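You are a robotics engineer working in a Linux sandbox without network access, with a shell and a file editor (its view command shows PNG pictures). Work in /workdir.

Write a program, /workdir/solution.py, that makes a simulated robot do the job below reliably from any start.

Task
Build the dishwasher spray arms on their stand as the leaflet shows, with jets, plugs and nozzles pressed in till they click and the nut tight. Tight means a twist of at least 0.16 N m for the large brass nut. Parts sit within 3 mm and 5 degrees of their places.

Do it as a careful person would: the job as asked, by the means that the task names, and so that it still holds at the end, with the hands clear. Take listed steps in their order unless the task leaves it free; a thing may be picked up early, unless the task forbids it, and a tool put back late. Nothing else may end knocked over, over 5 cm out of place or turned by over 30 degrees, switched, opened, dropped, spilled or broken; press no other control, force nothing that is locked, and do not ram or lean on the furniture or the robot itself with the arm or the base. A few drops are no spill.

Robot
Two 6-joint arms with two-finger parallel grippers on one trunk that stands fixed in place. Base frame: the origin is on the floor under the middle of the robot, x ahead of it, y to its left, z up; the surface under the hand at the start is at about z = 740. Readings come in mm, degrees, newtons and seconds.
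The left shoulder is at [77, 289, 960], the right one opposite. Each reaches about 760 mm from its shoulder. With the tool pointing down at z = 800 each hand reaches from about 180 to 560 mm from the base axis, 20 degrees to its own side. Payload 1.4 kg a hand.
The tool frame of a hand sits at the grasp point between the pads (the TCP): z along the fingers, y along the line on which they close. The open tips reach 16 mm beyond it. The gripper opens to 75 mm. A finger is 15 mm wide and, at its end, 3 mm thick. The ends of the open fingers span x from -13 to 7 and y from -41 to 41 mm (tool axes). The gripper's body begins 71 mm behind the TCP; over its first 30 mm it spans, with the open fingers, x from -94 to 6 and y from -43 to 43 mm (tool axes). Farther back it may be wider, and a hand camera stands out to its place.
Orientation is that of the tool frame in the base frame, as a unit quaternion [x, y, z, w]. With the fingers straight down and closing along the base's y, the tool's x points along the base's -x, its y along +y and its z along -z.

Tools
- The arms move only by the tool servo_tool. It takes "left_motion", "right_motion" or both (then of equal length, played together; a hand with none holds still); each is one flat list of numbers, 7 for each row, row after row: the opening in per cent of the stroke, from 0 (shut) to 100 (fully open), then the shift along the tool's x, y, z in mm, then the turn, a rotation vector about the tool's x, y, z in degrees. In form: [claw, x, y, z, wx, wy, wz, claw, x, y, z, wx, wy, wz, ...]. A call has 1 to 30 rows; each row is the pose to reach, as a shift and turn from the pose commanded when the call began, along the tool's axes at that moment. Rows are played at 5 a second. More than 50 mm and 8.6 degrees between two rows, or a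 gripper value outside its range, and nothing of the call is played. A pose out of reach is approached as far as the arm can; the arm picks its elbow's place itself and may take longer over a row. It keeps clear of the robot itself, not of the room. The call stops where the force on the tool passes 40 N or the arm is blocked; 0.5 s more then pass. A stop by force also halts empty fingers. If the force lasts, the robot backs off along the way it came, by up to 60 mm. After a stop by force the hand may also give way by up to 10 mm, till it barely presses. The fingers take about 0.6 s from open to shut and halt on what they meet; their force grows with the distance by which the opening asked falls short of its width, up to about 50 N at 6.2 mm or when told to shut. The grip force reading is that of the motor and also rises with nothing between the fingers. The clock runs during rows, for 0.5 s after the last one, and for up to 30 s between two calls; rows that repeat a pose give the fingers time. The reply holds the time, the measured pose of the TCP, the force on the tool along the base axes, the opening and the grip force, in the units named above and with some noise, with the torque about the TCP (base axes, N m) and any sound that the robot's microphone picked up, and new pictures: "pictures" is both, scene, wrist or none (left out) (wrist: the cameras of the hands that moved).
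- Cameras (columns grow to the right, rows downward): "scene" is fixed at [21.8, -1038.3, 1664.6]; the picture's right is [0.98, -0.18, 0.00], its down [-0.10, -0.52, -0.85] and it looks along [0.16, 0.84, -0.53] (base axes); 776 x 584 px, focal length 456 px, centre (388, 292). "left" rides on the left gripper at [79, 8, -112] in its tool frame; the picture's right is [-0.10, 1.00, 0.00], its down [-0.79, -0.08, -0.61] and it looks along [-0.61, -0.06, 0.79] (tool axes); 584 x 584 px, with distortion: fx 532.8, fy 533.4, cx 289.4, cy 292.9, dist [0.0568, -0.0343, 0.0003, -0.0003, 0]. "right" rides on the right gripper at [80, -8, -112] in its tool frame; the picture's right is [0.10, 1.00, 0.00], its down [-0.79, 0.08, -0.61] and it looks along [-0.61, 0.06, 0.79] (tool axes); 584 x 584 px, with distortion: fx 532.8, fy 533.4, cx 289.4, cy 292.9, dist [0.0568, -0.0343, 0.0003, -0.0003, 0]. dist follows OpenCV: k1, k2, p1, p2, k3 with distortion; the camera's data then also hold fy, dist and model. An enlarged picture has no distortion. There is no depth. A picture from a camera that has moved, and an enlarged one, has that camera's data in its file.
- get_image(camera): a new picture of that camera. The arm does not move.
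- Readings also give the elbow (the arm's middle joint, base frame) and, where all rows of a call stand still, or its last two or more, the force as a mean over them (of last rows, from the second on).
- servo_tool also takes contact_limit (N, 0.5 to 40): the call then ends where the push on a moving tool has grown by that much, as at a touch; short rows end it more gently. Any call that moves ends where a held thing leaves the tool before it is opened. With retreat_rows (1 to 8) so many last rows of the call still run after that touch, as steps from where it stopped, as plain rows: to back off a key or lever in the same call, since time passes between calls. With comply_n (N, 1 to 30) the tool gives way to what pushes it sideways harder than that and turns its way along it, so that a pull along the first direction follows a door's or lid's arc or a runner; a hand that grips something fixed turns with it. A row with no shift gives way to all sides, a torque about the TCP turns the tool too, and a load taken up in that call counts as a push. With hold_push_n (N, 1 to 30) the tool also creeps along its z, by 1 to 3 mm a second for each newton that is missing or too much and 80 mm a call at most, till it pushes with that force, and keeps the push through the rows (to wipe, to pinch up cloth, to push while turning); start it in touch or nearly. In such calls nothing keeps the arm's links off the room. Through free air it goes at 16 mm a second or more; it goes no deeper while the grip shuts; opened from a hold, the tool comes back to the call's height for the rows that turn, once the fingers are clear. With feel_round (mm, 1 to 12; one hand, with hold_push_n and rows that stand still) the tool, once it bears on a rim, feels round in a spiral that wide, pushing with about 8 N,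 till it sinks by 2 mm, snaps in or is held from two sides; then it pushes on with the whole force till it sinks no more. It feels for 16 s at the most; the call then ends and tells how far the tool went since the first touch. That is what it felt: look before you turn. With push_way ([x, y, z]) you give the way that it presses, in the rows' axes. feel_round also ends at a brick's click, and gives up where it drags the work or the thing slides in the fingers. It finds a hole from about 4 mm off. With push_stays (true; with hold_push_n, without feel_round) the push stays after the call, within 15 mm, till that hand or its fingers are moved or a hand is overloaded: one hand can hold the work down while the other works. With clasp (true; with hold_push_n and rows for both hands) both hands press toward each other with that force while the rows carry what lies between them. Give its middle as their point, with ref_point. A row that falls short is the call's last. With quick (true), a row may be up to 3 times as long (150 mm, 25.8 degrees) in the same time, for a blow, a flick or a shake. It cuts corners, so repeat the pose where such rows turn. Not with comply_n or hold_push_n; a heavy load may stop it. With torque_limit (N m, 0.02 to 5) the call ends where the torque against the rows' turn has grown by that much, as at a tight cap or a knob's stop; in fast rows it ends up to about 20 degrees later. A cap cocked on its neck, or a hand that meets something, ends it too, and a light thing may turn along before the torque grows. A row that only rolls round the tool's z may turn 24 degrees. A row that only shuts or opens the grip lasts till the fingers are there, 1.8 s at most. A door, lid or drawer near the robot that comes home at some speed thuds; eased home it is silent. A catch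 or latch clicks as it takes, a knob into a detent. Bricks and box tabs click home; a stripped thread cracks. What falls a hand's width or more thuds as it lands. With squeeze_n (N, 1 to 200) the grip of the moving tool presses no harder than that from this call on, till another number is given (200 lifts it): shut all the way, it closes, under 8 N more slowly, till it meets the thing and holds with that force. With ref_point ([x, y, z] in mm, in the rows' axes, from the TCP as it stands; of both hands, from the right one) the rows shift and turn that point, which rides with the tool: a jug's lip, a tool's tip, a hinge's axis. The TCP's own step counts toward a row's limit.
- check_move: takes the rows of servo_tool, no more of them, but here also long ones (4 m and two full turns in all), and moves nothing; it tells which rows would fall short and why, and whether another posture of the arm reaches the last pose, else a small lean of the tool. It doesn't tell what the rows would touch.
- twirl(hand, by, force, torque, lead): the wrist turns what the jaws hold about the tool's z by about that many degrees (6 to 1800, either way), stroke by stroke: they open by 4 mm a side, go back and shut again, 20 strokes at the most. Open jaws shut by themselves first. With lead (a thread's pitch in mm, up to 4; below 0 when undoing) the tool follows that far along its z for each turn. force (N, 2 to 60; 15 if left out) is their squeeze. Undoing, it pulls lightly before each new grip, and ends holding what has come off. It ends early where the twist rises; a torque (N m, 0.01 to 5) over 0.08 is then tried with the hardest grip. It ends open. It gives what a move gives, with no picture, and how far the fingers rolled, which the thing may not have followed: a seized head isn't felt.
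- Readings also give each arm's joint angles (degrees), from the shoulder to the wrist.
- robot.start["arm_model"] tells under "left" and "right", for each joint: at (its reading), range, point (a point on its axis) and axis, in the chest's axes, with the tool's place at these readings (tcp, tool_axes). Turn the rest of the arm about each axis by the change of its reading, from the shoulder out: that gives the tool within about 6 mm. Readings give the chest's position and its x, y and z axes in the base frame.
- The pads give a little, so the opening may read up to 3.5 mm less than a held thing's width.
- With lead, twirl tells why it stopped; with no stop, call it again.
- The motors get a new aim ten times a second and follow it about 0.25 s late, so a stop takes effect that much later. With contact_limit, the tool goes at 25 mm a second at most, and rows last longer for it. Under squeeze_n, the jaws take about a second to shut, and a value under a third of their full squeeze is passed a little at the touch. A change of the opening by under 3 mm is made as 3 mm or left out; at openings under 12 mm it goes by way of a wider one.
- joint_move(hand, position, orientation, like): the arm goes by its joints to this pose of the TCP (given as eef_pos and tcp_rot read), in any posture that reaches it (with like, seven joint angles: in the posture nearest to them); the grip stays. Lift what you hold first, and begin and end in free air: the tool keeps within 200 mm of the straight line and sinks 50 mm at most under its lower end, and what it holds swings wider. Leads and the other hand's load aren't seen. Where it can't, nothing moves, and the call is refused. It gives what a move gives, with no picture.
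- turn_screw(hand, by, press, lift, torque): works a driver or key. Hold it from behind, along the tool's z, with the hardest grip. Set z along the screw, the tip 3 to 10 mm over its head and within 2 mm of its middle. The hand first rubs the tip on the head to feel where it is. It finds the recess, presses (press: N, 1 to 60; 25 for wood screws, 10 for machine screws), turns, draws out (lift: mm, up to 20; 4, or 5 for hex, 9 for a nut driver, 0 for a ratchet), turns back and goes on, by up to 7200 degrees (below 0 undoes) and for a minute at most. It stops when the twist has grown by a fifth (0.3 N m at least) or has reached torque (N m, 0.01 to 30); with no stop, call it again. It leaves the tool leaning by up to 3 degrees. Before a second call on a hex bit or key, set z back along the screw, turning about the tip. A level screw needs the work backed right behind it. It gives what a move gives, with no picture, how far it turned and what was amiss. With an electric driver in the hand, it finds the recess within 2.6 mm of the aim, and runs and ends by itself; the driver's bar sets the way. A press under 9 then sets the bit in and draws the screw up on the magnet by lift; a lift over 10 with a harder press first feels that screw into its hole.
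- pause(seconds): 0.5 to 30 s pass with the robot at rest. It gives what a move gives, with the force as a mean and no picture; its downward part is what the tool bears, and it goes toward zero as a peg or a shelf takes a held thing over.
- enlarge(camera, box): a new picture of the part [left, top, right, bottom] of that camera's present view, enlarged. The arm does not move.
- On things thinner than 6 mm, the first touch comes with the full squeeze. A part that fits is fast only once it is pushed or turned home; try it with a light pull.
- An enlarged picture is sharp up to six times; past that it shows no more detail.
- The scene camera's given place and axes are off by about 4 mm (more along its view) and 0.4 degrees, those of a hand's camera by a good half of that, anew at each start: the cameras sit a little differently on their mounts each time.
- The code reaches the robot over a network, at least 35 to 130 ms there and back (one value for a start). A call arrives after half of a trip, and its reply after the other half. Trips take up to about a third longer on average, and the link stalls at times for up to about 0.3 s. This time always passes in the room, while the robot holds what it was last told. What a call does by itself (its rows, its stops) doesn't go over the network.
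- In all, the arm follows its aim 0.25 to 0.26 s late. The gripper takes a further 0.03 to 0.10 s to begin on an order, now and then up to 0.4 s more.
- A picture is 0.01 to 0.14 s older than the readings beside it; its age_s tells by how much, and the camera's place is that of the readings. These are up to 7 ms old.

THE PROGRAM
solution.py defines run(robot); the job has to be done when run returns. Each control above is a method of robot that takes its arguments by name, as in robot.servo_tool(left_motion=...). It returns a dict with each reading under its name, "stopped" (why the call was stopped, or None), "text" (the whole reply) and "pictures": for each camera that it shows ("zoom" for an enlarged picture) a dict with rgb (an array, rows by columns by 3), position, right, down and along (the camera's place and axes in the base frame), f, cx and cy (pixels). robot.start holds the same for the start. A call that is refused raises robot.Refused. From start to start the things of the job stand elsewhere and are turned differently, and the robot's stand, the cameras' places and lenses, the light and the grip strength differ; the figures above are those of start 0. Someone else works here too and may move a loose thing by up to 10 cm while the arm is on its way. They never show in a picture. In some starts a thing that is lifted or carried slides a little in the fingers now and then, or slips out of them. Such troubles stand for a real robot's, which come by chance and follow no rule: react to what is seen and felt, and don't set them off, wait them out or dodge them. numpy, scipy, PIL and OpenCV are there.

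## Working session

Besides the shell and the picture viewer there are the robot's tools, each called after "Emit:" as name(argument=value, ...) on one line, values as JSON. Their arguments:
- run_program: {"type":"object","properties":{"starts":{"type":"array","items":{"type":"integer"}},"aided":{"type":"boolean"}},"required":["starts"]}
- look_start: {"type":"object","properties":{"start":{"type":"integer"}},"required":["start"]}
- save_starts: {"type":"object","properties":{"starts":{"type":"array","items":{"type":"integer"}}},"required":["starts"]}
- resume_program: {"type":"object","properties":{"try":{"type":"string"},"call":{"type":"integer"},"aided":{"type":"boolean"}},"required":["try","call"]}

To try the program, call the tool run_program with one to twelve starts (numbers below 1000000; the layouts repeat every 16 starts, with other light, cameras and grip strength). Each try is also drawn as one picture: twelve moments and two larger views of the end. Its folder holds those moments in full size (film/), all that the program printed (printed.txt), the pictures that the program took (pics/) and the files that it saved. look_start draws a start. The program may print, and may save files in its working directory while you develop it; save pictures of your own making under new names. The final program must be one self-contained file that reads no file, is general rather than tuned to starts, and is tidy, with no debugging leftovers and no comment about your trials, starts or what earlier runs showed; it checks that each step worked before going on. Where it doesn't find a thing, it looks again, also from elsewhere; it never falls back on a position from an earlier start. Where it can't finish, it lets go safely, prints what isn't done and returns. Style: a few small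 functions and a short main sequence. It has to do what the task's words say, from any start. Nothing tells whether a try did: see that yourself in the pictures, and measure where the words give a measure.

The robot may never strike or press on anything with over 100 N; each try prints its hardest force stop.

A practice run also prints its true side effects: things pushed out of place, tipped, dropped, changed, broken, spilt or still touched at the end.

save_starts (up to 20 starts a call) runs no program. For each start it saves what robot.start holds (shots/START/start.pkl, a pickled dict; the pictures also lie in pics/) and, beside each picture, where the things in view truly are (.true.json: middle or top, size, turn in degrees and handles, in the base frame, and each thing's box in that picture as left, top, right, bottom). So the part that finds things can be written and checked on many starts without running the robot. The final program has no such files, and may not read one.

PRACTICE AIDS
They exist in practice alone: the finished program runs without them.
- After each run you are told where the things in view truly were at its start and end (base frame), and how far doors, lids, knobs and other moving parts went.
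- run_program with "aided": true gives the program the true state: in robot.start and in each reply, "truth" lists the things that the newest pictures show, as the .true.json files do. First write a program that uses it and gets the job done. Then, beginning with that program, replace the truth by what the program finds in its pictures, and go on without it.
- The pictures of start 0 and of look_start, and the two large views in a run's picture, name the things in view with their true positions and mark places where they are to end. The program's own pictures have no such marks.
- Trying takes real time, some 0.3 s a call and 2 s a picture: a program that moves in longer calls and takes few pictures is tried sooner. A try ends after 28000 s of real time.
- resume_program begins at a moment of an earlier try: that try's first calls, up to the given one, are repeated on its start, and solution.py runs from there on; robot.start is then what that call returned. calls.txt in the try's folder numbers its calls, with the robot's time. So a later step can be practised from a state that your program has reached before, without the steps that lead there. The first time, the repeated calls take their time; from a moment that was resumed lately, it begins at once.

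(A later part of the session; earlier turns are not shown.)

```bash
cd /workdir && cat src/g_plan.py src/h_handle.py
```

```text
# ---------------------------------------------------------------- choosing how to hold things

PINCH = np.array([2.0, 0.0, 11.5])      # where the fingertips hold small things
Goal = collections.namedtuple("Goal", "place leans azimuths heights")
Grasp = collections.namedtuple("Grasp", "cost hand held gap")


def holding(shape, lean):
    """A thing's pose in the tool's frame, when the fingers lean like this against its axis."""
    if shape in PUSH_FITS and abs(lean) < 65 * DEG:
        return inverse(placed(leaning(0, lean), np.array([-2, 0, 16]), UP * -1))
    depth = PINCH if shape.top < 7.9 else np.array([0, 0, 6])
    return inverse(placed(leaning(0, lean), depth, UP * max(shape.top - 6, 0) / 2 * (abs(lean) < 40 * DEG)))


def squared(shape, held):
    """A pose in the tool's frame as the jaws leave it: in the middle, and square to the pads."""
    if abs(held[1, 2]) > 0.7:
        way = np.array([0, np.sign(held[1, 2]), 0])
        return frame(held[:3, 3] * (1, 0, 1) - way * (shape.top + shape.bottom) / 2, way, held[:3, 0])
    return frame(held[:3, 3] * (1, 0, 1), held[:3, 2] * (1, 0, 1), held[:3, 0])


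def width_held(shape, held):
    return shape.top - shape.bottom if abs(held[1, 2]) > 0.7 else shape.width


def tool_poses(thing, lean, wide):
    """The tool poses that take a thing with this lean against its axis, or end to end if lean is None."""
    shape, T = thing.shape, thing.T
    if wide and abs(T[2, 2]) < 0.2:
        skewed = [Thing(shape, pose(thing.place) @ turn(2, skew * DEG) @ pose(axes=T[:3, :3])) for skew in (0, -20, 20)]
        return [tool for other in skewed for tool in tool_poses(other, lean, False)]
    if lean is None:
        middle = carry(T, UP * (shape.top + shape.bottom) / 2)
        return [placed(leaning(bearing(T[:3, 2]) + side * np.pi / 2, lean * DEG), PINCH, middle)
                for side in (-1, 1) for lean in (0, 20, 38) if abs(T[2, 2]) < 0.2]
    if shape.holes:
        roll = np.arcsin(T[2, 1])
        turns = [turn(0, -roll * share) @ turn(2, spin) for spin in (0, np.pi) for share in ((0, 0.4) if abs(roll) > 0.15 else (1,))]
    elif abs(T[2, 2]) > 0.9:
        turns = [turn(2, spin * DEG) for spin in range(0, 360, 15)]
    else:
        turns = [turn(2, bearing(T[2, :3]) + spin * DEG) for spin in (0, 180, 14, -14, 166, 194)]
    poses = [T @ spin @ inverse(holding(shape, lean)) for spin in turns]
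    return [tool for tool in poses if tool[2, 2] < -0.55]


class Planner:
    """Weighs the ways to take one thing and to bring it to its goal."""

    def __init__(self, bench, shape, goal):
        self.bench, self.shape, self.goal = bench, shape, goal
        self.onward = {(hand, lean): cost for hand in bench.hands for lean, extra in goal.leans.items()
                       if (cost := extra + self.setting(hand, holding(shape, lean * DEG))[0]) < np.inf}

    def setting(self, hand, held):
        """The best tool pose that holds the thing upright at the goal, after its cost."""
        room = Room(self.bench.things, hand, self.shape.width + (4 if self.shape in PUSH_FITS else 10))
        if self.shape.holes:
            room.balls = np.vstack([room.balls, [ball for ball in held_balls(Thing(self.shape, held)) if norm(ball[:3]) > 50]])
        tools = [upright(held, self.goal.place, azimuth) for azimuth in self.goal.azimuths]
        return min(((room.cost(tool, self.goal.heights), tool) for tool in tools), key=cheapest)

    def grasps(self, thing, options, least=0.0):
        """For each (hand, lean) that can take the thing as it lies, the best grasp."""
        found, rooms = {}, {}
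        for hand, lean in options:
            final = lean is not None and self.shape in PUSH_FITS and abs(lean) < 65
            for tool, (spare, extra) in itertools.product(tool_poses(thing, lean and lean * DEG, least < 0), ((11, 0), (5, 0.5))):
                gap = width_held(self.shape, inverse(tool) @ thing.T) + spare
                if hand.solve(tool, 3 * DEG) is None:
                    continue
                if (hand, gap) not in rooms:
                    rooms[hand, gap] = Room([other for other in self.bench.things if other is not self.subject], hand, gap)
                for rise in (0,) if final else (0, 1.5, 3):
                    cost = rooms[hand, gap].cost(up(tool, rise), least=least) + extra + 0.2 * rise + 2 * tool[2, 1] ** 2
                    if cost < found.get((hand, lean), (np.inf,))[0]:
                        found[hand, lean] = Grasp(cost, hand, inverse(up(tool, rise)) @ thing.T, gap)
                    if cost < 2:
                        break
        return found

    def direct(self, thing, subject=None):
        """The best grasp that takes the thing straight to the goal; its cost is that of the whole way."""
        self.subject = subject or thing
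        ways = [grasp._replace(cost=grasp.cost + self.onward[option]) for option, grasp in self.grasps(thing, self.onward).items()]
        return min(ways, key=cheapest, default=Grasp(np.inf, None, None, 0))

    def detour(self, thing, grasps=None):
        """The best way to lay the thing down elsewhere first: (cost, grasp, the tool's pose there)."""
        self.subject = thing
        options = list(itertools.product(self.bench.hands, [*range(-135, 136, 15), None]))
        grasps = grasps or (self.grasps(thing, options) or self.grasps(thing, options, -2.5)).values()
        others = [other for other in self.bench.things if other is not thing]
        spots, known, ways = clear_spots(self.bench, others), {}, [(np.inf, None, None)]
        for grasp in sorted(grasps, key=cheapest):
            room, held = Room(others, grasp.hand, grasp.gap), squared(self.shape, grasp.held)
            tried = [way for way in ways[1:] if way[1].hand is grasp.hand]
            if len({id(way[1]) for way in tried}) >= 3 or grasp.cost > min(ways, key=cheapest)[0]:
                continue
            for (index, spot), azimuth in itertools.product(enumerate(spots), range(0, 360, 20)):
                tool, resting = laid_down(self.shape, held, spot, azimuth * DEG)
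                cost = np.inf if tool is None else grasp.cost + room.cost(tool)
                if cost < np.inf:
                    key = index, round(bearing(resting[:3, 2]) / (10 * DEG)) * (resting[2, 2] < 0.5), round(resting[2, 2])
                    if key not in known:
                        known[key] = min(self.direct(Thing(self.shape, resting), thing).cost, 9 + abs(spot[1]) / 200)
                    ways.append((cost + known[key], grasp, tool))
        return min(ways, key=cheapest)


def upright(held, place, azimuth):
    """The tool pose that holds a thing upright at a place, with the fingers in the plane of this azimuth."""
    return pose(place) @ turn(2, azimuth - bearing(inverse(held)[:3, 1]) + np.pi / 2) @ inverse(held)


def laid_down(shape, held, spot, azimuth):
    """The tool pose that lays a held part down on a spot, and the pose that the part comes to rest in."""
    slope = np.arctan2(*(leaning(0, 0) @ held)[[0, 2], 2])
    if abs(held[1, 2]) > 0.7:
        leans = [10 * DEG]
    elif shape in PUSH_FITS:
        leans = [slope - np.sign(slope) * tilt * DEG for tilt in (90, 105)]
    else:
        leans = [slope] + [half_turn(slope)] * (shape is not NUT) + [slope - np.sign(slope) * np.pi / 2] * int(held[2, 2] > 0)
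    lean = next((lean for lean in leans if -33 * DEG < lean < 47 * DEG), min(leans, key=abs))
    if abs(lean) > 50 * DEG:
        return None, None
    axes = leaning(azimuth, lean)
    part = pose(spot, (axes @ held)[:3, :3])
    axis = part[:3, 2]
    resting = pose(spot) if abs(axis[2]) > 0.9 else frame(spot, flat(axis), UP)
    part, resting = (up(T, spot[2] - carry(T, shape.cloud)[:, 2].min()) for T in (part, resting))
    return up(part, 1.2) @ inverse(held), resting


def clear_spots(bench, things):
    """Some level places, well inside the table and apart from each other, where a part can be laid down."""
    corners = np.vstack([carry(thing.T, thing.shape.bodies[0]) for thing in bench.loose(STAND, JET_BOARD, NOZZLE_BOARD, REST)])
    hull = cv2.convexHull(np.float32(corners[:, :2]))
    grid = np.array([(x, y, 0.0) for x in range(240, 700, 12) for y in range(-520, 560, 12)
                     if cv2.pointPolygonTest(hull, (x, y), True) > 24])
    grid[:, 2] = bench.floor(grid)
    room = np.zeros(len(grid))
    for radius in (20, 27, 35, 45):
        level = np.all([abs(bench.floor(grid + step) - grid[:, 2]) < 1 for step in circle(radius, 0, count=20)], axis=0)
        room += level * (room == (radius > 20) * room.max())
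    for thing in things:
        if thing.shape in PARTS or thing.shape.holes or thing.shape is STAND:
            near = [norm((grid - point)[:, :2]) for point in carry(thing.T, thing.shape.cloud[::4])]
            line = carry(thing.T, np.outer(np.linspace(-1, 1, 21), (thing.shape.radius, 0, 0)))
            room[np.min(near + [norm((grid - point)[:, :2]) - 12 for point in line], axis=0) < 30] = 0
    spots = []
    for index in np.argsort(abs(grid[:, 1]) / 300 - room):
        if room[index] and all(norm(grid[index] - spot) > 75 for spot in spots):
            spots.append(grid[index])
    return spots[:14]


# ---------------------------------------------------------------- taking things and laying them down

def refit(bench, hand, thing):
    """Measures a loose thing from close by, and forgets it if it is no longer there."""
    shape = thing.shape
    view = hand.close_up(carry(thing.T, block(1, 1, -1, 1) * min(shape.radius * 1.1 + 12, 60)))
    T, score = seek(view, shape, thing.T, 9, near(thing.T, (3, 3, 2), (3, 3, 3)))
    if score < 0.5 and shape in PARTS:
        again, sure = recognise(view, shape, thing.place)
        if sure > max(score, 0.42) and between(again[:3, 2], thing.T[:3, 2]) < 15 * DEG and norm(again[:3, 3] - thing.place) < 9:
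            T, score = frame(again[:3, 3], again[:3, 2], thing.T[:3, 0]), sure
    note('refit', shape.name, T[:3, 3], T[:3, 3] - thing.place, rotvec(T @ inverse(thing.T)) / DEG, score); show(view, (shape, T), text='refit %.2f' % score)  #D
    if score < 0.4:
        bench.forget(thing)
        raise Trouble(f"the {shape.name} is not where it was")
    thing.T = T


def refit_load(hand, view=None):
    """Measures how the held thing sits in the fingers, and gives the picture with the thing masked."""
    load = hand.load
    if abs(hand.opening + 1.5 - width_held(load.shape, load.T)) > 4.5:
        raise Trouble(f"the {load.shape.name} is not held properly")
    view = view or hand.close_up(carry(hand.pose() @ load.T, block(1, 1, -1, 1) * min(load.shape.radius * 1.2 + 8, 45)))
    view.unmask(())
    start, fits = view.tool @ load.T, []
    for x, z, tilt in ((0, 0, 0), (0, 3, 0), (3, 0, 0), (-3, 0, 0), (0, 0, 15), (0, 0, -15), (0, 6, 0)):
        T = view.tool @ pose(load.place + (x, 0, z)) @ turn(1, tilt * DEG) @ pose(axes=load.T[:3, :3])
        fits.append(fit([view], load.shape, T, near(T, (2, 0.8, 2), (1, 4, 1), view.tool[:3, :3]), (2.5, 1.5, 1, 0.6, 0.4, 0.3)))
        if fits[-1][1] > 0.55:
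            break
    T, score = max(fits, key=best_fit)
    note('load', load.shape.name, carry(inverse(view.tool), T[:3, 3]), carry(inverse(view.tool), T[:3, 3]) - load.place, rotvec(inverse(view.tool) @ T @ inverse(load.T)) / DEG, score, len(fits), hand.opening); view.load = (load.shape, T)  #D
    if score < 0.3:
        show(view, view.load, text='bad load %.2f' % score)  #D
        raise Trouble(f"the {load.shape.name} is not held properly")
    load.T = inverse(view.tool) @ T
    view.unmask()
    view.hide(load.shape, T)
    return view


def pick(bench, thing, grasp):
    hand = grasp.hand
    bench.travel(hand, hand.solve(up(thing.T @ inverse(grasp.held), 45)), grasp.gap)
    refit(bench, hand, thing)
    tool = thing.T @ inverse(grasp.held)
    hand.glide(up(tool, 16))
    hand.settle(up(tool, 16), PINCH, 1.4, UP, 3, tries=4)
    hand.glide(up(tool, 1.5), pace=6)
    left = hand.settle(tool, PINCH, 1.0, tool[:3, 1], 2, tries=4)
    hand.grip(0, 200)
    note('gripped', hand.name, left, hand.opening, (hand.pose() - tool)[:3, 3])  #D
    bench.forget(thing)
    hand.load = Thing(thing.shape, squared(thing.shape, inverse(hand.pose()) @ thing.T))
    if abs(hand.opening + 1.5 - width_held(thing.shape, grasp.held)) > 4:
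        hand.load = None
        hand.grip(grasp.gap)
    hand.slide(UP * 40)
    if not hand.load:
        raise Trouble(f"the fingers missed the {thing.shape.name}")
    v = refit_load(hand)
    show(v, v.load, text='load')  #D


def release(hand, spare=10):
    """Opens the fingers and draws them back. Gives the thing as it was let go."""
    thing = hand.load
    gap, thing.T, hand.load = width_held(thing.shape, thing.T) + spare, hand.pose() @ thing.T, None
    hand.grip(gap)
    hand.withdraw()
    return thing


def lay_down(bench, grasp, tool):
    """Lays the held part down where the planned grasp would have put it, and finds it again."""
    hand, shape = grasp.hand, grasp.hand.load.shape
    planned = tool @ squared(shape, grasp.held)
    lowest = carry(planned, shape.cloud)[:, 2].min()
    tool = up(tool, max(lowest - carry(tool @ hand.load.T, shape.cloud)[:, 2].min(), -1))
    bench.travel(hand, hand.solve(up(tool, 40)))
    hand.glide(up(tool, 1), pace=7)
    hand.settle(tool, PINCH, 2.0, tries=2)
    spot = release(hand, grasp.gap - width_held(shape, grasp.held)).place
    bench.last_seen[shape] = spot
    bench.identify(hand, [shape], spot)
    bench.anchor()


def fetch(bench, shape, goal):
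    """Gets a thing into a hand so that it can be brought to the goal. Gives the hand and its pose there."""
    for _ in range(6):
        hand = next((hand for hand in bench.hands if hand.load), None)
        things = [] if hand else bench.search(shape)
        planner = Planner(bench, shape, goal)
        if hand:
            cost, tool = planner.setting(hand, hand.load.T)
            lean = np.arctan2(*-hand.load.T[[0, 2], 2]) / DEG
            note('setting', hand.name, cost, lean)  #D
            if cost < np.inf and min(goal.leans) - 14 < lean < max(goal.leans) + 14:
                return hand, tool
            _, grasp, tool = planner.detour(hand.load, [Grasp(0, hand, hand.load.T, width_held(shape, hand.load.T) + 8)])
        else:
            grasp, thing = min(((planner.direct(thing), thing) for thing in things), key=lambda way: way[0].cost)
            tool, best = None, grasp.cost - 1.5
            note('direct', shape.name, thing.place, grasp.cost, grasp.hand and grasp.hand.name)  #D
            for other in sorted(things, key=lambda thing: norm(thing.place - goal.place)) * (shape in PARTS):
                if best > 3.5 + 6 * (tool is not None) and (way := planner.detour(other))[0] < best:
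                    (best, grasp, tool), thing = way, other
                    note('detour', thing.place, best, grasp.cost, grasp.hand.name, tool[:3, 3])  #D
            if grasp.hand is None:
                raise Trouble(f"no way was found to take the {shape.name}")
            pick(bench, thing, grasp)
        if tool is not None:
            lay_down(bench, grasp, tool)
        elif hand:
            raise Trouble(f"no place was found for the {shape.name}")
    raise Trouble(f"the {shape.name} could not be turned the right way")
```

```bash
cd /workdir && cat src/i_build.py src/w_main.py src/x2.py src/z_dev.py
```

```text
# ---------------------------------------------------------------- threading things on the spindle

SEATS = (45, 61, 87, 110, 123, 135.5)       # the middles of what is on the spindle, over the table
ALL_ROUND = np.arange(0, 360, 10) * DEG


def move_stand(bench, place):
    """Takes note of where the stand, with all that is on it, has been seen."""
    stand = bench.stand
    shift = pose(flat(place - stand.place))
    for thing in [stand] + bench.built:
        thing.T = shift @ thing.T


def find_stand(bench):
    """Looks for the stand and the arms on it from above, in case that they have moved."""
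    for aside in (0.6, -0.6, 1.3, -1.3):
        view = bench.sight(bench.stand.place + UP * 50, 340, aside)
        T, score = find_fixture([view], STAND, TABLE, lambda points: norm(points - bench.stand.place) < 160)
        note('find stand', score)  #D
        if score > 0.2:
            move_stand(bench, T[:3, 3])
            return find_angles(bench, view)
    raise Trouble("the stand was not found")


def spindle_end(bench, hand):
    """Where the foot of the spindle is, by its upper end as seen past the thing in the hand."""
    start = bench.stand.T
    shown = np.vstack([carry(start, block(18, 18, 100, 152)), hand.where(hand.load.place + block(18, 18, -18, 18))])
    view = refit_load(hand, hand.close_up(shown))
    bodies = [thing.shape.bodies[bool(thing.shape.holes)] + UP * seat for thing, seat in zip(bench.built, SEATS)]
    spindle = SPINDLE.bodies[0].clip((-9, -9, bodies[-1][:, 2].max() if bodies else 0), None)
    shape = Shape("spindle", None, [spindle, *SPINDLE.bodies[1:]], SPINDLE.rims)
    T, score = seek(view, shape, start, 10, near(start, (3, 3, 3), (0.2, 0.2, 0.2)))
    note('spindle', T[:3, 3], T[:3, 3] - bench.stand.place, score, 'load', hand.where(hand.load.place) - T[:3, 3], (hand.pose() @ hand.load.T)[:2, 2] / DEG); show(view, view.load, (shape, T), text='spindle %.2f' % score)  #D
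    if score < 0.4:
        raise Trouble("the spindle is not where it was")
    return carry(T, UP * 140) - UP * 140


def over_spindle(bench, shape, leans, seat):
    """Holds a thing beside the spindle's end. Gives the hand, its azimuth and the foot of the spindle."""
    clear = 152 - shape.bottom
    goal = Goal(bench.stand.place + UP * seat, leans, ALL_ROUND, np.linspace(2, clear + 3 - seat, 5))
    hand, tool = fetch(bench, shape, goal)
    azimuth = bearing(tool[:3, 1]) - np.pi / 2
    asides = [heading(azimuth + side) * (shape.width / 2 + 14) for side in (np.pi / 2, -np.pi / 2)]
    aside = min(asides, key=lambda aside: norm(goal.place + aside - hand.base))
    bench.travel(hand, hand.solve(upright(hand.load.T, bench.stand.place + UP * clear + aside, azimuth)))
    return hand, azimuth, spindle_end(bench, hand)


def seated(view, shape, T):
    """The pose of a thing that should sit here on the spindle; None if the picture does not show it."""
    found, score = seek(view, shape, T, 8, near(T, (3, 3, 3), (2, 2, 3)))
    note('seated', (found - T)[:3, 3], found[:3, 2], score); show(view, (shape, found), text='seated %.2f' % score); tr(shape.name[-4:] + '|stand')  #D
    return frame(T[:3, 3], UP, found[:3, 0]) if score > 0.3 and abs(found[2, 3] - T[2, 3]) < 6 else None


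def thread(bench, shape):
    """Slides a ring, the spacer or a spray arm down the spindle."""
    seat = SEATS[len(bench.built)]
    leans = {lean: abs(lean - 35) / 25 for lean in range(25, 46 if shape.holes else 51, 5)}
    hand, azimuth, foot = over_spindle(bench, shape, leans, seat)

    def tool(height):
        return upright(hand.load.T, foot + UP * height, azimuth)

    hand.glide(tool(152 - shape.bottom), pace=8)
    hand.settle(tool(149 - shape.bottom), hand.load.place, 1.2, UP, 2.5, tries=4)
    hand.glide(tool(entered := max(120 - shape.bottom, seat + 1)), pace=5)
    miss = hand.where(hand.load.place) - foot - UP * entered
    note('entered', miss, hand.reply[hand.name + '_wrist_force'])  #D
    if miss[2] > 17 or norm(miss[:2]) > 9:
        hand.slide(UP * 35)
        raise Trouble(f"the {shape.name} does not go on the spindle")
    foot += flat(miss) * (norm(miss[:2]) > 2)
    with contextlib.suppress(Stopped):      # from here on it can only slide down to its seat
        hand.glide(tool(seat + 1), pace=7)
    note('down', hand.where(hand.load.place) - foot, hand.reply[hand.name + '_wrist_force'])  #D
    T = frame(bench.stand.place + UP * seat, UP, release(hand).T[:3, 0])
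    found = seated(hand.close_up(carry(T, block(60 if shape.holes else 26, 26, -26, 26))), shape, T)
    if found is None and (found := seated(bench.sight(T[:3, 3], 260, 0), shape, T)) is None:
        raise Trouble(f"the {shape.name} does not sit in its place")
    bench.built.append(Thing(shape, found))
    bench.things.append(bench.built[-1])


# ---------------------------------------------------------------- turning the spray arms

def find_angles(bench, view):
    """Measures which way the spray arms point, the upper one first."""
    for arm in bench.arms()[::-1]:
        starts = [pose(arm.place) @ turn(2, bearing(arm.T[:3, 0]) + angle * DEG) for angle in range(-88, 92, 4)]
        starts = sorted(starts, key=lambda T: clearness(view, arm.shape, T, 4))[-3:]
        T, score = max((fit([view], arm.shape, T, near(T, (1.5, 1.5, 0.5), (0.7, 0.7, 3)), (5, 3, 1.5, 1)) for T in starts), key=best_fit)
        note('angle', arm.shape.name, bearing(T[:3, 0]) / DEG, (T - arm.T)[:3, 3], score); show(view, (arm.shape, T), text='angle %.2f' % score)  #D
        if score > 0.25:
            arm.T = frame(arm.place, UP, T[:3, 0])
        elif arm is bench.arms()[-1]:
            raise Trouble(f"the {arm.shape.name} was not seen on the stand")
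        view.hide(arm.shape, arm.T, 2)


def pushes(bench, arm, start, angle):
    """The ways to push an arm round by an angle with the shut fingertips: (cost, hand, path)."""
    way, level = np.sign(angle), arm.place + UP * (arm.shape.top - 12)
    after = Thing(arm.shape, arm.T @ turn(2, angle))
    for hand, end, lean, aside in itertools.product(bench.hands, (0, np.pi), (20, 45), (-40, 0, 40)):
        axes = leaning(bearing(arm.place - hand.base) + aside * DEG, lean * DEG)

        def posture(turned, height=0):
            return hand.solve(placed(axes, PINCH + (0, 0, 3), level + heading(start + end + turned) * 90 + UP * height), 3 * DEG)

        def lag(thing, turned, gap, heights):
            """How far behind the bar the fingertips are when they have this gap to it."""
            room = Room([bench.table, thing], hand, 0)
            for behind in np.arange(8, 40, 1.5) * DEG:
                path = [posture(turned - way * behind, height) for height in heights]
                if all(q is not None for q in path) and room.clearance(*path) > gap:
                    return behind
            return np.nan

        if any(posture(turned) is None for turned in (-way * 0.4, angle - way * 0.25)):
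            continue
        first, last = -way * lag(arm, 0, 7, (0, 15, 30)), angle - way * lag(after, angle, 0, (0,))
        if np.isnan(first + last):
            continue
        path = [posture(first, height) for height in (45, 30, 18, 8)]
        path += [posture(turned) for turned in np.linspace(first, last, int(abs(last - first) / (5 * DEG)) + 3)]
        path += [posture(last - way * 0.1, height) for height in (0, 15, 30, 45)]
        if all(q is not None for q in path):
            gap = Room([thing for thing in bench.things if thing is not arm], hand, 0).clearance(*path[::2])
            if gap > 3:
                yield max(hand.strain(q) for q in path) + np.exp(-gap / 6) + 3 * abs(angle - last) + abs(hand.q - path[0]).max() / 3, hand, path


def swing(bench, arm, target, within):
    """Pushes a spray arm round till it points this way."""
    for _ in range(8):
        now = bearing(arm.T[:3, 0])
        angle = (target - now + np.pi) % (2 * np.pi) - np.pi
        note('swing', now / DEG, target / DEG)  #D
        if abs(angle) < within:
            return
        steps = [np.clip(angle, -most * DEG, most * DEG) for most in (110, 70, 40, 20)]
        for step in dict.fromkeys(steps + [-np.sign(angle) * most * DEG for most in (110, 70)]):
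            if ways := list(pushes(bench, arm, now, step)):
                break
        else:
            raise Trouble(f"the {arm.shape.name} cannot be turned")
        _, hand, path = min(ways, key=cheapest)
        bench.travel(hand, path[0], 0)
        arm.T = arm.T @ turn(2, step)
        hand.follow(path[1:-4] + path[-5:-4] * 2 + path[-4:])
        find_angles(bench, bench.sight(arm.place, 300, 0))
    raise Trouble(f"the {arm.shape.name} does not turn as it should")


def line_up(bench):
    """Turns the rinse arm till it lies along the wash arm."""
    for _ in range(3):
        lower, upper = (bearing(arm.T[:3, 0]) for arm in bench.arms())
        if abs(half_turn(lower - upper)) < 3.5 * DEG:
            return
        swing(bench, bench.arms()[1], upper + half_turn(lower - upper), 3 * DEG)


# ---------------------------------------------------------------- jets, plugs and nozzles

def hole_goal(shape, T, hole):
    across = bearing(T[:3, 1]) + np.r_[-30:31:15, 150:211:15] * DEG
    leans = {-46: 0, -52: 0.3} | ({-22: 0, -34: 0} if shape is PLUG else {})
    return Goal(carry(T, hole) + UP * 6, leans, across, (0, 14, 32))


def next_hole(bench, arm, shape):
    """Chooses the hole that is filled next; turns the arm first if that pays."""
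    holes = [hole for hole, part in arm.shape.holes if part is shape]
    side = np.sign(np.median([thing.place[1] for thing in bench.search(shape)]))

    def costs(T):
        now, arm.T = arm.T, T
        planners = [Planner(bench, shape, hole_goal(shape, T, hole)._replace(leans={-46: 0})) for hole in holes]
        arm.T = now
        return [min([7] + [cost + 1.5 * (hand.side != side) for (hand, _), cost in planner.onward.items()]) for planner in planners]

    if min(now := costs(arm.T)) > 1.2:
        turns = {angle: costs(arm.T @ turn(2, angle * DEG)) for angle in range(-165, 181, 15) if angle}
        angle = min(turns, key=lambda angle: min(turns[angle]) + np.mean(turns[angle]) / 2 + abs(angle) / 300)
        note('holes', np.array(now), angle, np.array(turns[angle]))  #D
        if min(turns[angle]) < min(now) - 0.8:
            swing(bench, arm, bearing(arm.T[:3, 0]) + angle * DEG, 7 * DEG)
            now = costs(arm.T)
    note('holes', np.array(now))  #D
    return holes[np.argmin(now)]


def measure(hand, arm, hole, level):
    """Measures the held part and the bar in one picture. Gives the bar's pose."""
    view = refit_load(hand, hand.close_up(carry(level, hole + block(46 if arm.shape.top > 10 else 66, 18, 0, 20))))
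    T, score = seek(view, arm.shape, level, 8, near(level, (0.6, 0.6, 1), (0.1, 0.1, 0.75), level[:3, :3]))
    rel = inverse(T) @ hand.pose() @ hand.load.T; note('measure', carry(rel, UP * hand.load.shape.bottom) - hole, rel[:2, 2] / DEG, (T - arm.T)[:3, 3], T[:3, 2] / DEG, score); show(view, view.load, (arm.shape, T), text='aim %.2f' % score)  #D
    if score < 0.3:
        raise Trouble(f"the {arm.shape.name} is not where it was")
    return T


def aim(hand, arm, hole, azimuth):
    """Brings the stem's tip just over the hole, tilted as the bar will tilt under the push."""
    tilt = twist([0, 0, 0, *np.cross(UP, arm.T[:3, 0]) * np.sign(hole[0]) * 0.88 / arm.shape.top])
    level = arm.T
    for attempt in range(7):
        level = measure(hand, arm, hole, level)
        tip, mouth = carry(hand.load.T, UP * hand.load.shape.bottom), carry(level, hole)
        axes, arc = tilt @ upright(hand.load.T, mouth, azimuth), hand.arc(tip)
        off = hand.where(tip) - mouth
        landing = norm((off - arc / arc[2] * (off[2] - 1))[:2])
        note('landing', landing, off[2])  #D
        if landing < 0.45 + 0.05 * attempt and off[2] < 5:
            break
        if off[2] > 9:
            hand.glide(placed(axes, tip, mouth + arc / arc[2] * 5))
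            hand.settle(placed(axes, tip, mouth + arc / arc[2] * 5), tip, 0.8, arc, 1.2, 0.8 * DEG, tries=3)
        else:
            hand.settle(placed(axes, tip, mouth + UP + arc / arc[2] * 2), tip, 0.3, arc, 1.0, 1.2 * DEG, tries=4)
    arm.T = frame(arm.place, UP, level[:3, 0])
    return tip


def press_in(bench, shape):
    """Puts one jet, plug or nozzle into the upper arm and presses it till it clicks."""
    arm = bench.arms()[-1]
    hole = next_hole(bench, arm, shape)
    hand, tool = fetch(bench, shape, hole_goal(shape, arm.T, hole))
    bench.travel(hand, hand.solve(up(tool, 24)))
    for _ in range(3):
        tip = aim(hand, arm, hole, bearing(tool[:3, 1]) - np.pi / 2)
        hand.sounds, above = "", hand.pose()
        hand.sink(tip, 6 + abs(hole[0]) * 0.88 / arm.shape.top)
        for force in (7, 13, 17, 21):
            if "snap" not in hand.sounds:
                hand.push(tip, -UP * force)
                note('push', force, hand.where(tip) - carry(arm.T, hole), hand.reply[hand.name + '_wrist_force'], hand.opening)  #D
        if "snap" not in hand.sounds: show(hand.close_up(carry(arm.T, hole + block(40, 18, -10, 20))), text='no snap')  #D
        hand.push(tip, -UP, rows=2)
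        if "snap" in hand.sounds:
            release(hand, 5)
            arm.shape = filled(arm.shape, hole, shape)
            return
        hand.glide(up(above, 8), pace=6)
    raise Trouble(f"a {shape.name} does not click in")


# ---------------------------------------------------------------- the nut

NUT_GRIP = np.array([3.0, 0.0, 14.0])
PITCH = 1.25


def set_nut(bench):
    """Sets the nut on the end of the spindle."""
    hand, azimuth, foot = over_spindle(bench, NUT, {lean: abs(lean - 35) / 25 for lean in range(25, 56, 5)}, 144)
    middle = hand.load.place
    hand.glide(upright(hand.load.T, foot + UP * 159, azimuth), pace=8)
    for _ in range(3):
        foot, arc = spindle_end(bench, hand), hand.arc(middle)
        for attempt in range(2):
            hover = upright(hand.load.T, foot + UP * 151.5 + arc / arc[2] * 4, azimuth)
            hand.settle(hover, hand.load.place, 0.4, arc, 1.2, tries=5)
            foot = foot if attempt else spindle_end(bench, hand)
        hand.sink(middle, 11)
        refit_load(hand)
        note('nut down', hand.where(hand.load.place) - foot)  #D
        if hand.where(hand.load.place)[2] - foot[2] < 148.5:
            nut = release(hand, 14)
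            nut.T = pose(bench.stand.place + UP * 144.2)
            bench.things.append(nut)
            return bench.built.append(nut)
        hand.glide(upright(hand.load.T, foot + UP * 158, azimuth), pace=6)
    raise Trouble("the nut does not go on the thread")


def measure_nut(bench, hand, middle):
    """Where the nut is, and the gap between it and the ring."""
    view = hand.close_up(middle + block(24, 24, -26, 14))
    T, sure = max((fit([view], NUT, pose(middle + UP * rise), near(pose(middle), (4, 4, 3), (0.5, 0.5, 0.5)), (4, 2, 1, 0.6, 0.4, 0.3))
                   for rise in (0, -3, 3)), key=best_fit)
    view.hide(NUT, T)
    under = pose(T[:3, 3] + UP * (123 + TABLE - middle[2]))
    S, score = max((fit([view], RING, up(under, rise), near(under, (0.4, 0.4, 4), (0.2, 0.2, 0.2)), (2, 1, 0.6, 0.4, 0.3))
                    for rise in (0, -2, 2)), key=best_fit)
    note('nut', T[:3, 3], T[2, 3] - S[2, 3] - 12.5, sure, score, [(x['centre'], x['yaw']) for x in truth('nut')]); show(view, (NUT, T), (RING, S), text='nut')  #D
    if sure < 0.3:
        raise Trouble("the nut is not on the spindle")
    return T[:3, 3], T[2, 3] - S[2, 3] - 12.5


def widest_stroke(bench, middle):
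    """The hand, the lean and the azimuths of the longest turn about the nut."""
    ways = []
    for hand, lean in itertools.product(bench.hands, np.arange(30, 61, 5) * DEG):
        room, run = Room([thing for thing in bench.things if thing is not bench.built[-1]], hand, 46), []
        for azimuth in bearing(middle - hand.base) + np.arange(-110, 111, 5) * DEG:
            q = hand.solve(placed(leaning(azimuth, lean), NUT_GRIP, middle), 6 * DEG)
            run = run + [azimuth] if q is not None and hand.strain(q) < 1.5 and room.clearance(q) > 2 else []
            ways.append((abs(lean - 35 * DEG) / (2 * DEG) - min(len(run), 30), hand, lean, run))
    return min(ways, key=cheapest)[1:]


def tighten(bench):
    """Screws the nut down, stroke by stroke, till it resists with well over the twist that is asked."""
    nut = bench.built[-1]
    hand, lean, azimuths = widest_stroke(bench, bench.stand.place + UP * 136)
    note('stroke', hand.name, lean / DEG, len(azimuths) * 5)  #D
    if len(azimuths) < 6:
        raise Trouble("the nut is out of reach")

    def tool(azimuth):
        return placed(leaning(azimuth, lean), NUT_GRIP, middle + UP)

    middle, halfway = nut.place, len(azimuths) // 2
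    bench.travel(hand, hand.solve(up(tool(azimuths[halfway]), 22)), 46)
    middle, _ = measure_nut(bench, hand, middle)
    hand.glide(tool(azimuths[halfway]), pace=7)
    hand.follow([hand.solve(tool(azimuth), -3 * DEG) for azimuth in azimuths[halfway:]])
    advance = PITCH * (azimuths[-1] - azimuths[0]) / (2 * np.pi)
    for stroke in range(int(18 / advance)):
        if stroke % 3 == 0:
            middle, gap = measure_nut(bench, hand, middle)
            nut.T = pose(bench.stand.place + UP * (SEATS[-1] + gap))
            hand.settle(tool(azimuths[-1]), NUT_GRIP, 1.5, tries=1)
        hand.grip(0, 25, 6)
        try:
            hand.follow([hand.solve(tool(azimuth), -3 * DEG) for azimuth in azimuths[-2::-1]], **({"torque_limit": 0.25} if gap < 1.5 else {}))
            tight = False
        except Stopped:
            tight = gap < 1.5
        note('stroke', stroke, gap, hand.opening, hand.reply[hand.name + '_moment'], hand.sounds)  #D
        hand.grip(46, 200, 3)
        if tight and measure_nut(bench, hand, middle)[1] < 0.7:
            return hand.withdraw()
        middle, gap = middle - UP * min(advance, max(gap, 0)), gap - advance
        now = azimuths[0] + (bearing(hand.pose()[:3, 1]) - np.pi / 2 - azimuths[0] + 1) % (2 * np.pi) - 1
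        hand.follow([hand.solve(tool(azimuth), -3 * DEG) for azimuth in azimuths if azimuth > now or azimuth == azimuths[-1]])
    raise Trouble("the nut does not get tight")


# ---------------------------------------------------------------- the job

def recover(bench):
    """After a step that went wrong: gets the hands clear and brings what is known up to date."""
    for hand in bench.hands:
        if hand.load and hand.opening < 4:
            bench.last_seen[hand.load.shape], hand.load = flat(hand.where(PINCH)) + UP * TABLE, None
        if bench.room(hand).clearance(hand.q) < 10:
            with contextlib.suppress(Trouble):
                hand.slide(UP * 35)
    if bench.stand:
        find_stand(bench)


def persist(bench, step, *arguments):
    """Does a step; tries it again, a few times, if it goes wrong."""
    for attempts_left in range(4, -1, -1):
        try:
            if attempts_left < 4:
                recover(bench)
            return step(bench, *arguments)
        except Trouble as trouble:
            print(f"Trouble: {trouble}.")
            note('TROUBLE', trouble)  #D
            if not attempts_left:
                raise


def clear_hands(bench):
    for hand in bench.hands:
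        bench.park(hand)


STEPS = [("calibrating at the leaflet", find_leaflet), ("finding the parts", Bench.survey),
         ("the lower ring", thread, RING), ("the wash arm", thread, WASH_ARM),
         *[(f"jet {n + 1}", press_in, JET) for n in range(6)], *[(f"plug {n + 1}", press_in, PLUG) for n in range(2)],
         ("the spacer", thread, SPACER), ("the rinse arm", thread, RINSE_ARM),
         *[(f"nozzle {n + 1}", press_in, NOZZLE) for n in range(4)], ("lining up the arms", line_up),
         ("the upper ring", thread, RING), ("the nut", set_nut), ("tightening the nut", tighten),
         ("clearing the hands", clear_hands)]
def run(robot):
    rb = Rec(robot, LIMIT)
    try:
        if RESUME:
            bench, first = restore(rb, RESUME)
            for hand in bench.hands:
                hand.take(rb.start)
                if not hasattr(hand, 'sent'): hand.sent = hand.pose(hand.aim)
        else:
            bench, first = Bench(rb), 0
        for index, (name, *step) in enumerate(STEPS):
            if index < first or index >= LAST: continue
            note('=====', index, name, 'cpu', int(time.process_time()))
            persist(bench, *step)
            checkpoint((bench, index + 1), '%02d' % (index + 1))
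        note('DONE')
    except (Exception, KeyboardInterrupt) as e:
        import traceback; note('FAILED', traceback.format_exc()[-900:])
    signal.alarm(0)
    pickle.dump([(n, {a: b for a, b in k.items()}, {a: b for a, b in o.items() if a != 'text'}) for n, k, o in LOG], open('log.pkl', 'wb'))
# ---------------------------------------------------------------- development only
import os, re, time, signal, pickle
np.set_printoptions(precision=2, suppress=True, linewidth=220)
LOG = []
_T0 = time.time()
_state = {}
def note(*a):
    with open('notes.txt', 'a') as f:
        print('[%d %.0fs]' % (len(LOG), time.time() - _T0), *[np.round(x, 2) if isinstance(x, (float, np.floating)) else x for x in a], file=f)
def startno():
    m = re.search(r'start(\d+)', os.getcwd()); return int(m.group(1)) if m else -1
class Rec:
    def __init__(s, robot, limit):
        s.r = robot; s.start = robot.start; s.Refused = robot.Refused
        def boom(*a): raise KeyboardInterrupt('watchdog')
        signal.signal(signal.SIGALRM, boom); signal.alarm(limit)
    def __getattr__(s, n):
        def f(**k):
            o = getattr(s.r, n)(**k)
            LOG.append((n, k, {a: b for a, b in o.items() if a != 'pictures'}))
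            if o.get('stopped'): note('STOP', o['stopped'])
            for line in o['text'].split('\n'):
                if n == 'servo_tool' and not re.match(r'time_s|left_|right_|chest|head pan|left joints|right joints', line): note('TEXT', line)
            return o
        return f
    def save(s):
        pickle.dump(LOG, open('log.pkl', 'wb'))
def keep(view, tag=''):
    os.makedirs('views', exist_ok=True)
    k = _state['n'] = _state.get('n', 0) + 1
    cv2.imwrite('views/%03d.png' % k, view.rgb[..., ::-1])
    pickle.dump(dict({a: b for a, b in view.__dict__.items() if a in ('opening', 'focal', 'centre', 'read', 'tool', 'camera', 'eye')}, tag=tag, name=view.hand.name, call=len(LOG)), open('views/%03d.pkl' % k, 'wb'))
    return view
def loadview(f):
    v = View.__new__(View); v.__dict__.update(pickle.load(open(f[:-4] + '.pkl', 'rb'))); v.rgb = cv2.imread(f[:-4] + '.png')[..., ::-1].copy()
    v.smooth = cv2.GaussianBlur(np.float32(v.rgb), (0, 0), 0.8)
    v.free = np.ones(v.rgb.shape[:2], np.uint8)
    for part, side in itertools.product((FINGER, FINGER_ROOT, PALM), (-1, 1)):
        v.fill(v.free, carry(v.tool, (part + (0, v.opening / 2, 0)) * (1, side, 1)), 0)
    return v

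def draw(v, shape, T, im=None, col=(255, 0, 255)):
    im = v.rgb.copy() if im is None else im
    p, n, k = edge_points(v, shape, T)
    for x in v.pixels(carry(T, p)):
        if abs(x).max() < 5000: cv2.circle(im, tuple(int(c * 8) for c in x), 10, col, -1, cv2.LINE_AA, 3)
    return im

def show(v, *pairs, text=''):
    im = v.rgb.copy()
    for sh, T in pairs: draw(v, sh, T, im)
    keep(v, [(sh.name, T) for sh, T in pairs])
    cv2.putText(im, '%d c%d %s' % (_state['n'], len(LOG) + _state.get('base', 0), text), (5, 22), 0, 0.7, (255, 0, 0), 2)
    cv2.imwrite('views/%03d.jpg' % _state['n'], im[..., ::-1])
def truth(key=''):
    for n, k, o in LOG[::-1]:
        if n in ('get_image', 'enlarge'):
            return [t for t in o.get('truth', []) if re.search(key, t['name']) and 'board' not in t['name'] and t['centre'][2] > 700]
def tr(key):
    note('TRUTH', *['%s %s y%d t%d;' % (t['name'].split()[-2][:4] + t['name'].split()[-1], [int(x) for x in t['centre']], t['yaw'], t['tilt']) for t in truth(key)])
class _P(pickle.Pickler):
    def persistent_id(s, o):
        if isinstance(o, Rec) or type(o).__name__ == 'FakeRobot': return 'robot'
        if isinstance(o, Shape):
            for k, v in globals().items():
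                if v is o: return k
        if isinstance(o, type) and globals().get(o.__name__) is o and o.__name__ != 'Rec': return o.__name__
def checkpoint(job, name):
    call = len(LOG) + _state.get('base', 0)
    with open('cp_%s.pkl' % name, 'wb') as f: _P(f).dump((job, call))
    note('CHECKPOINT', name, 'call', call)
def restore(robot, f):
    class U(pickle.Unpickler):
        def persistent_load(s, k): return robot if k == 'robot' else globals()[k]
    job, _state['base'] = U(open(f, 'rb')).load()
    return job
```

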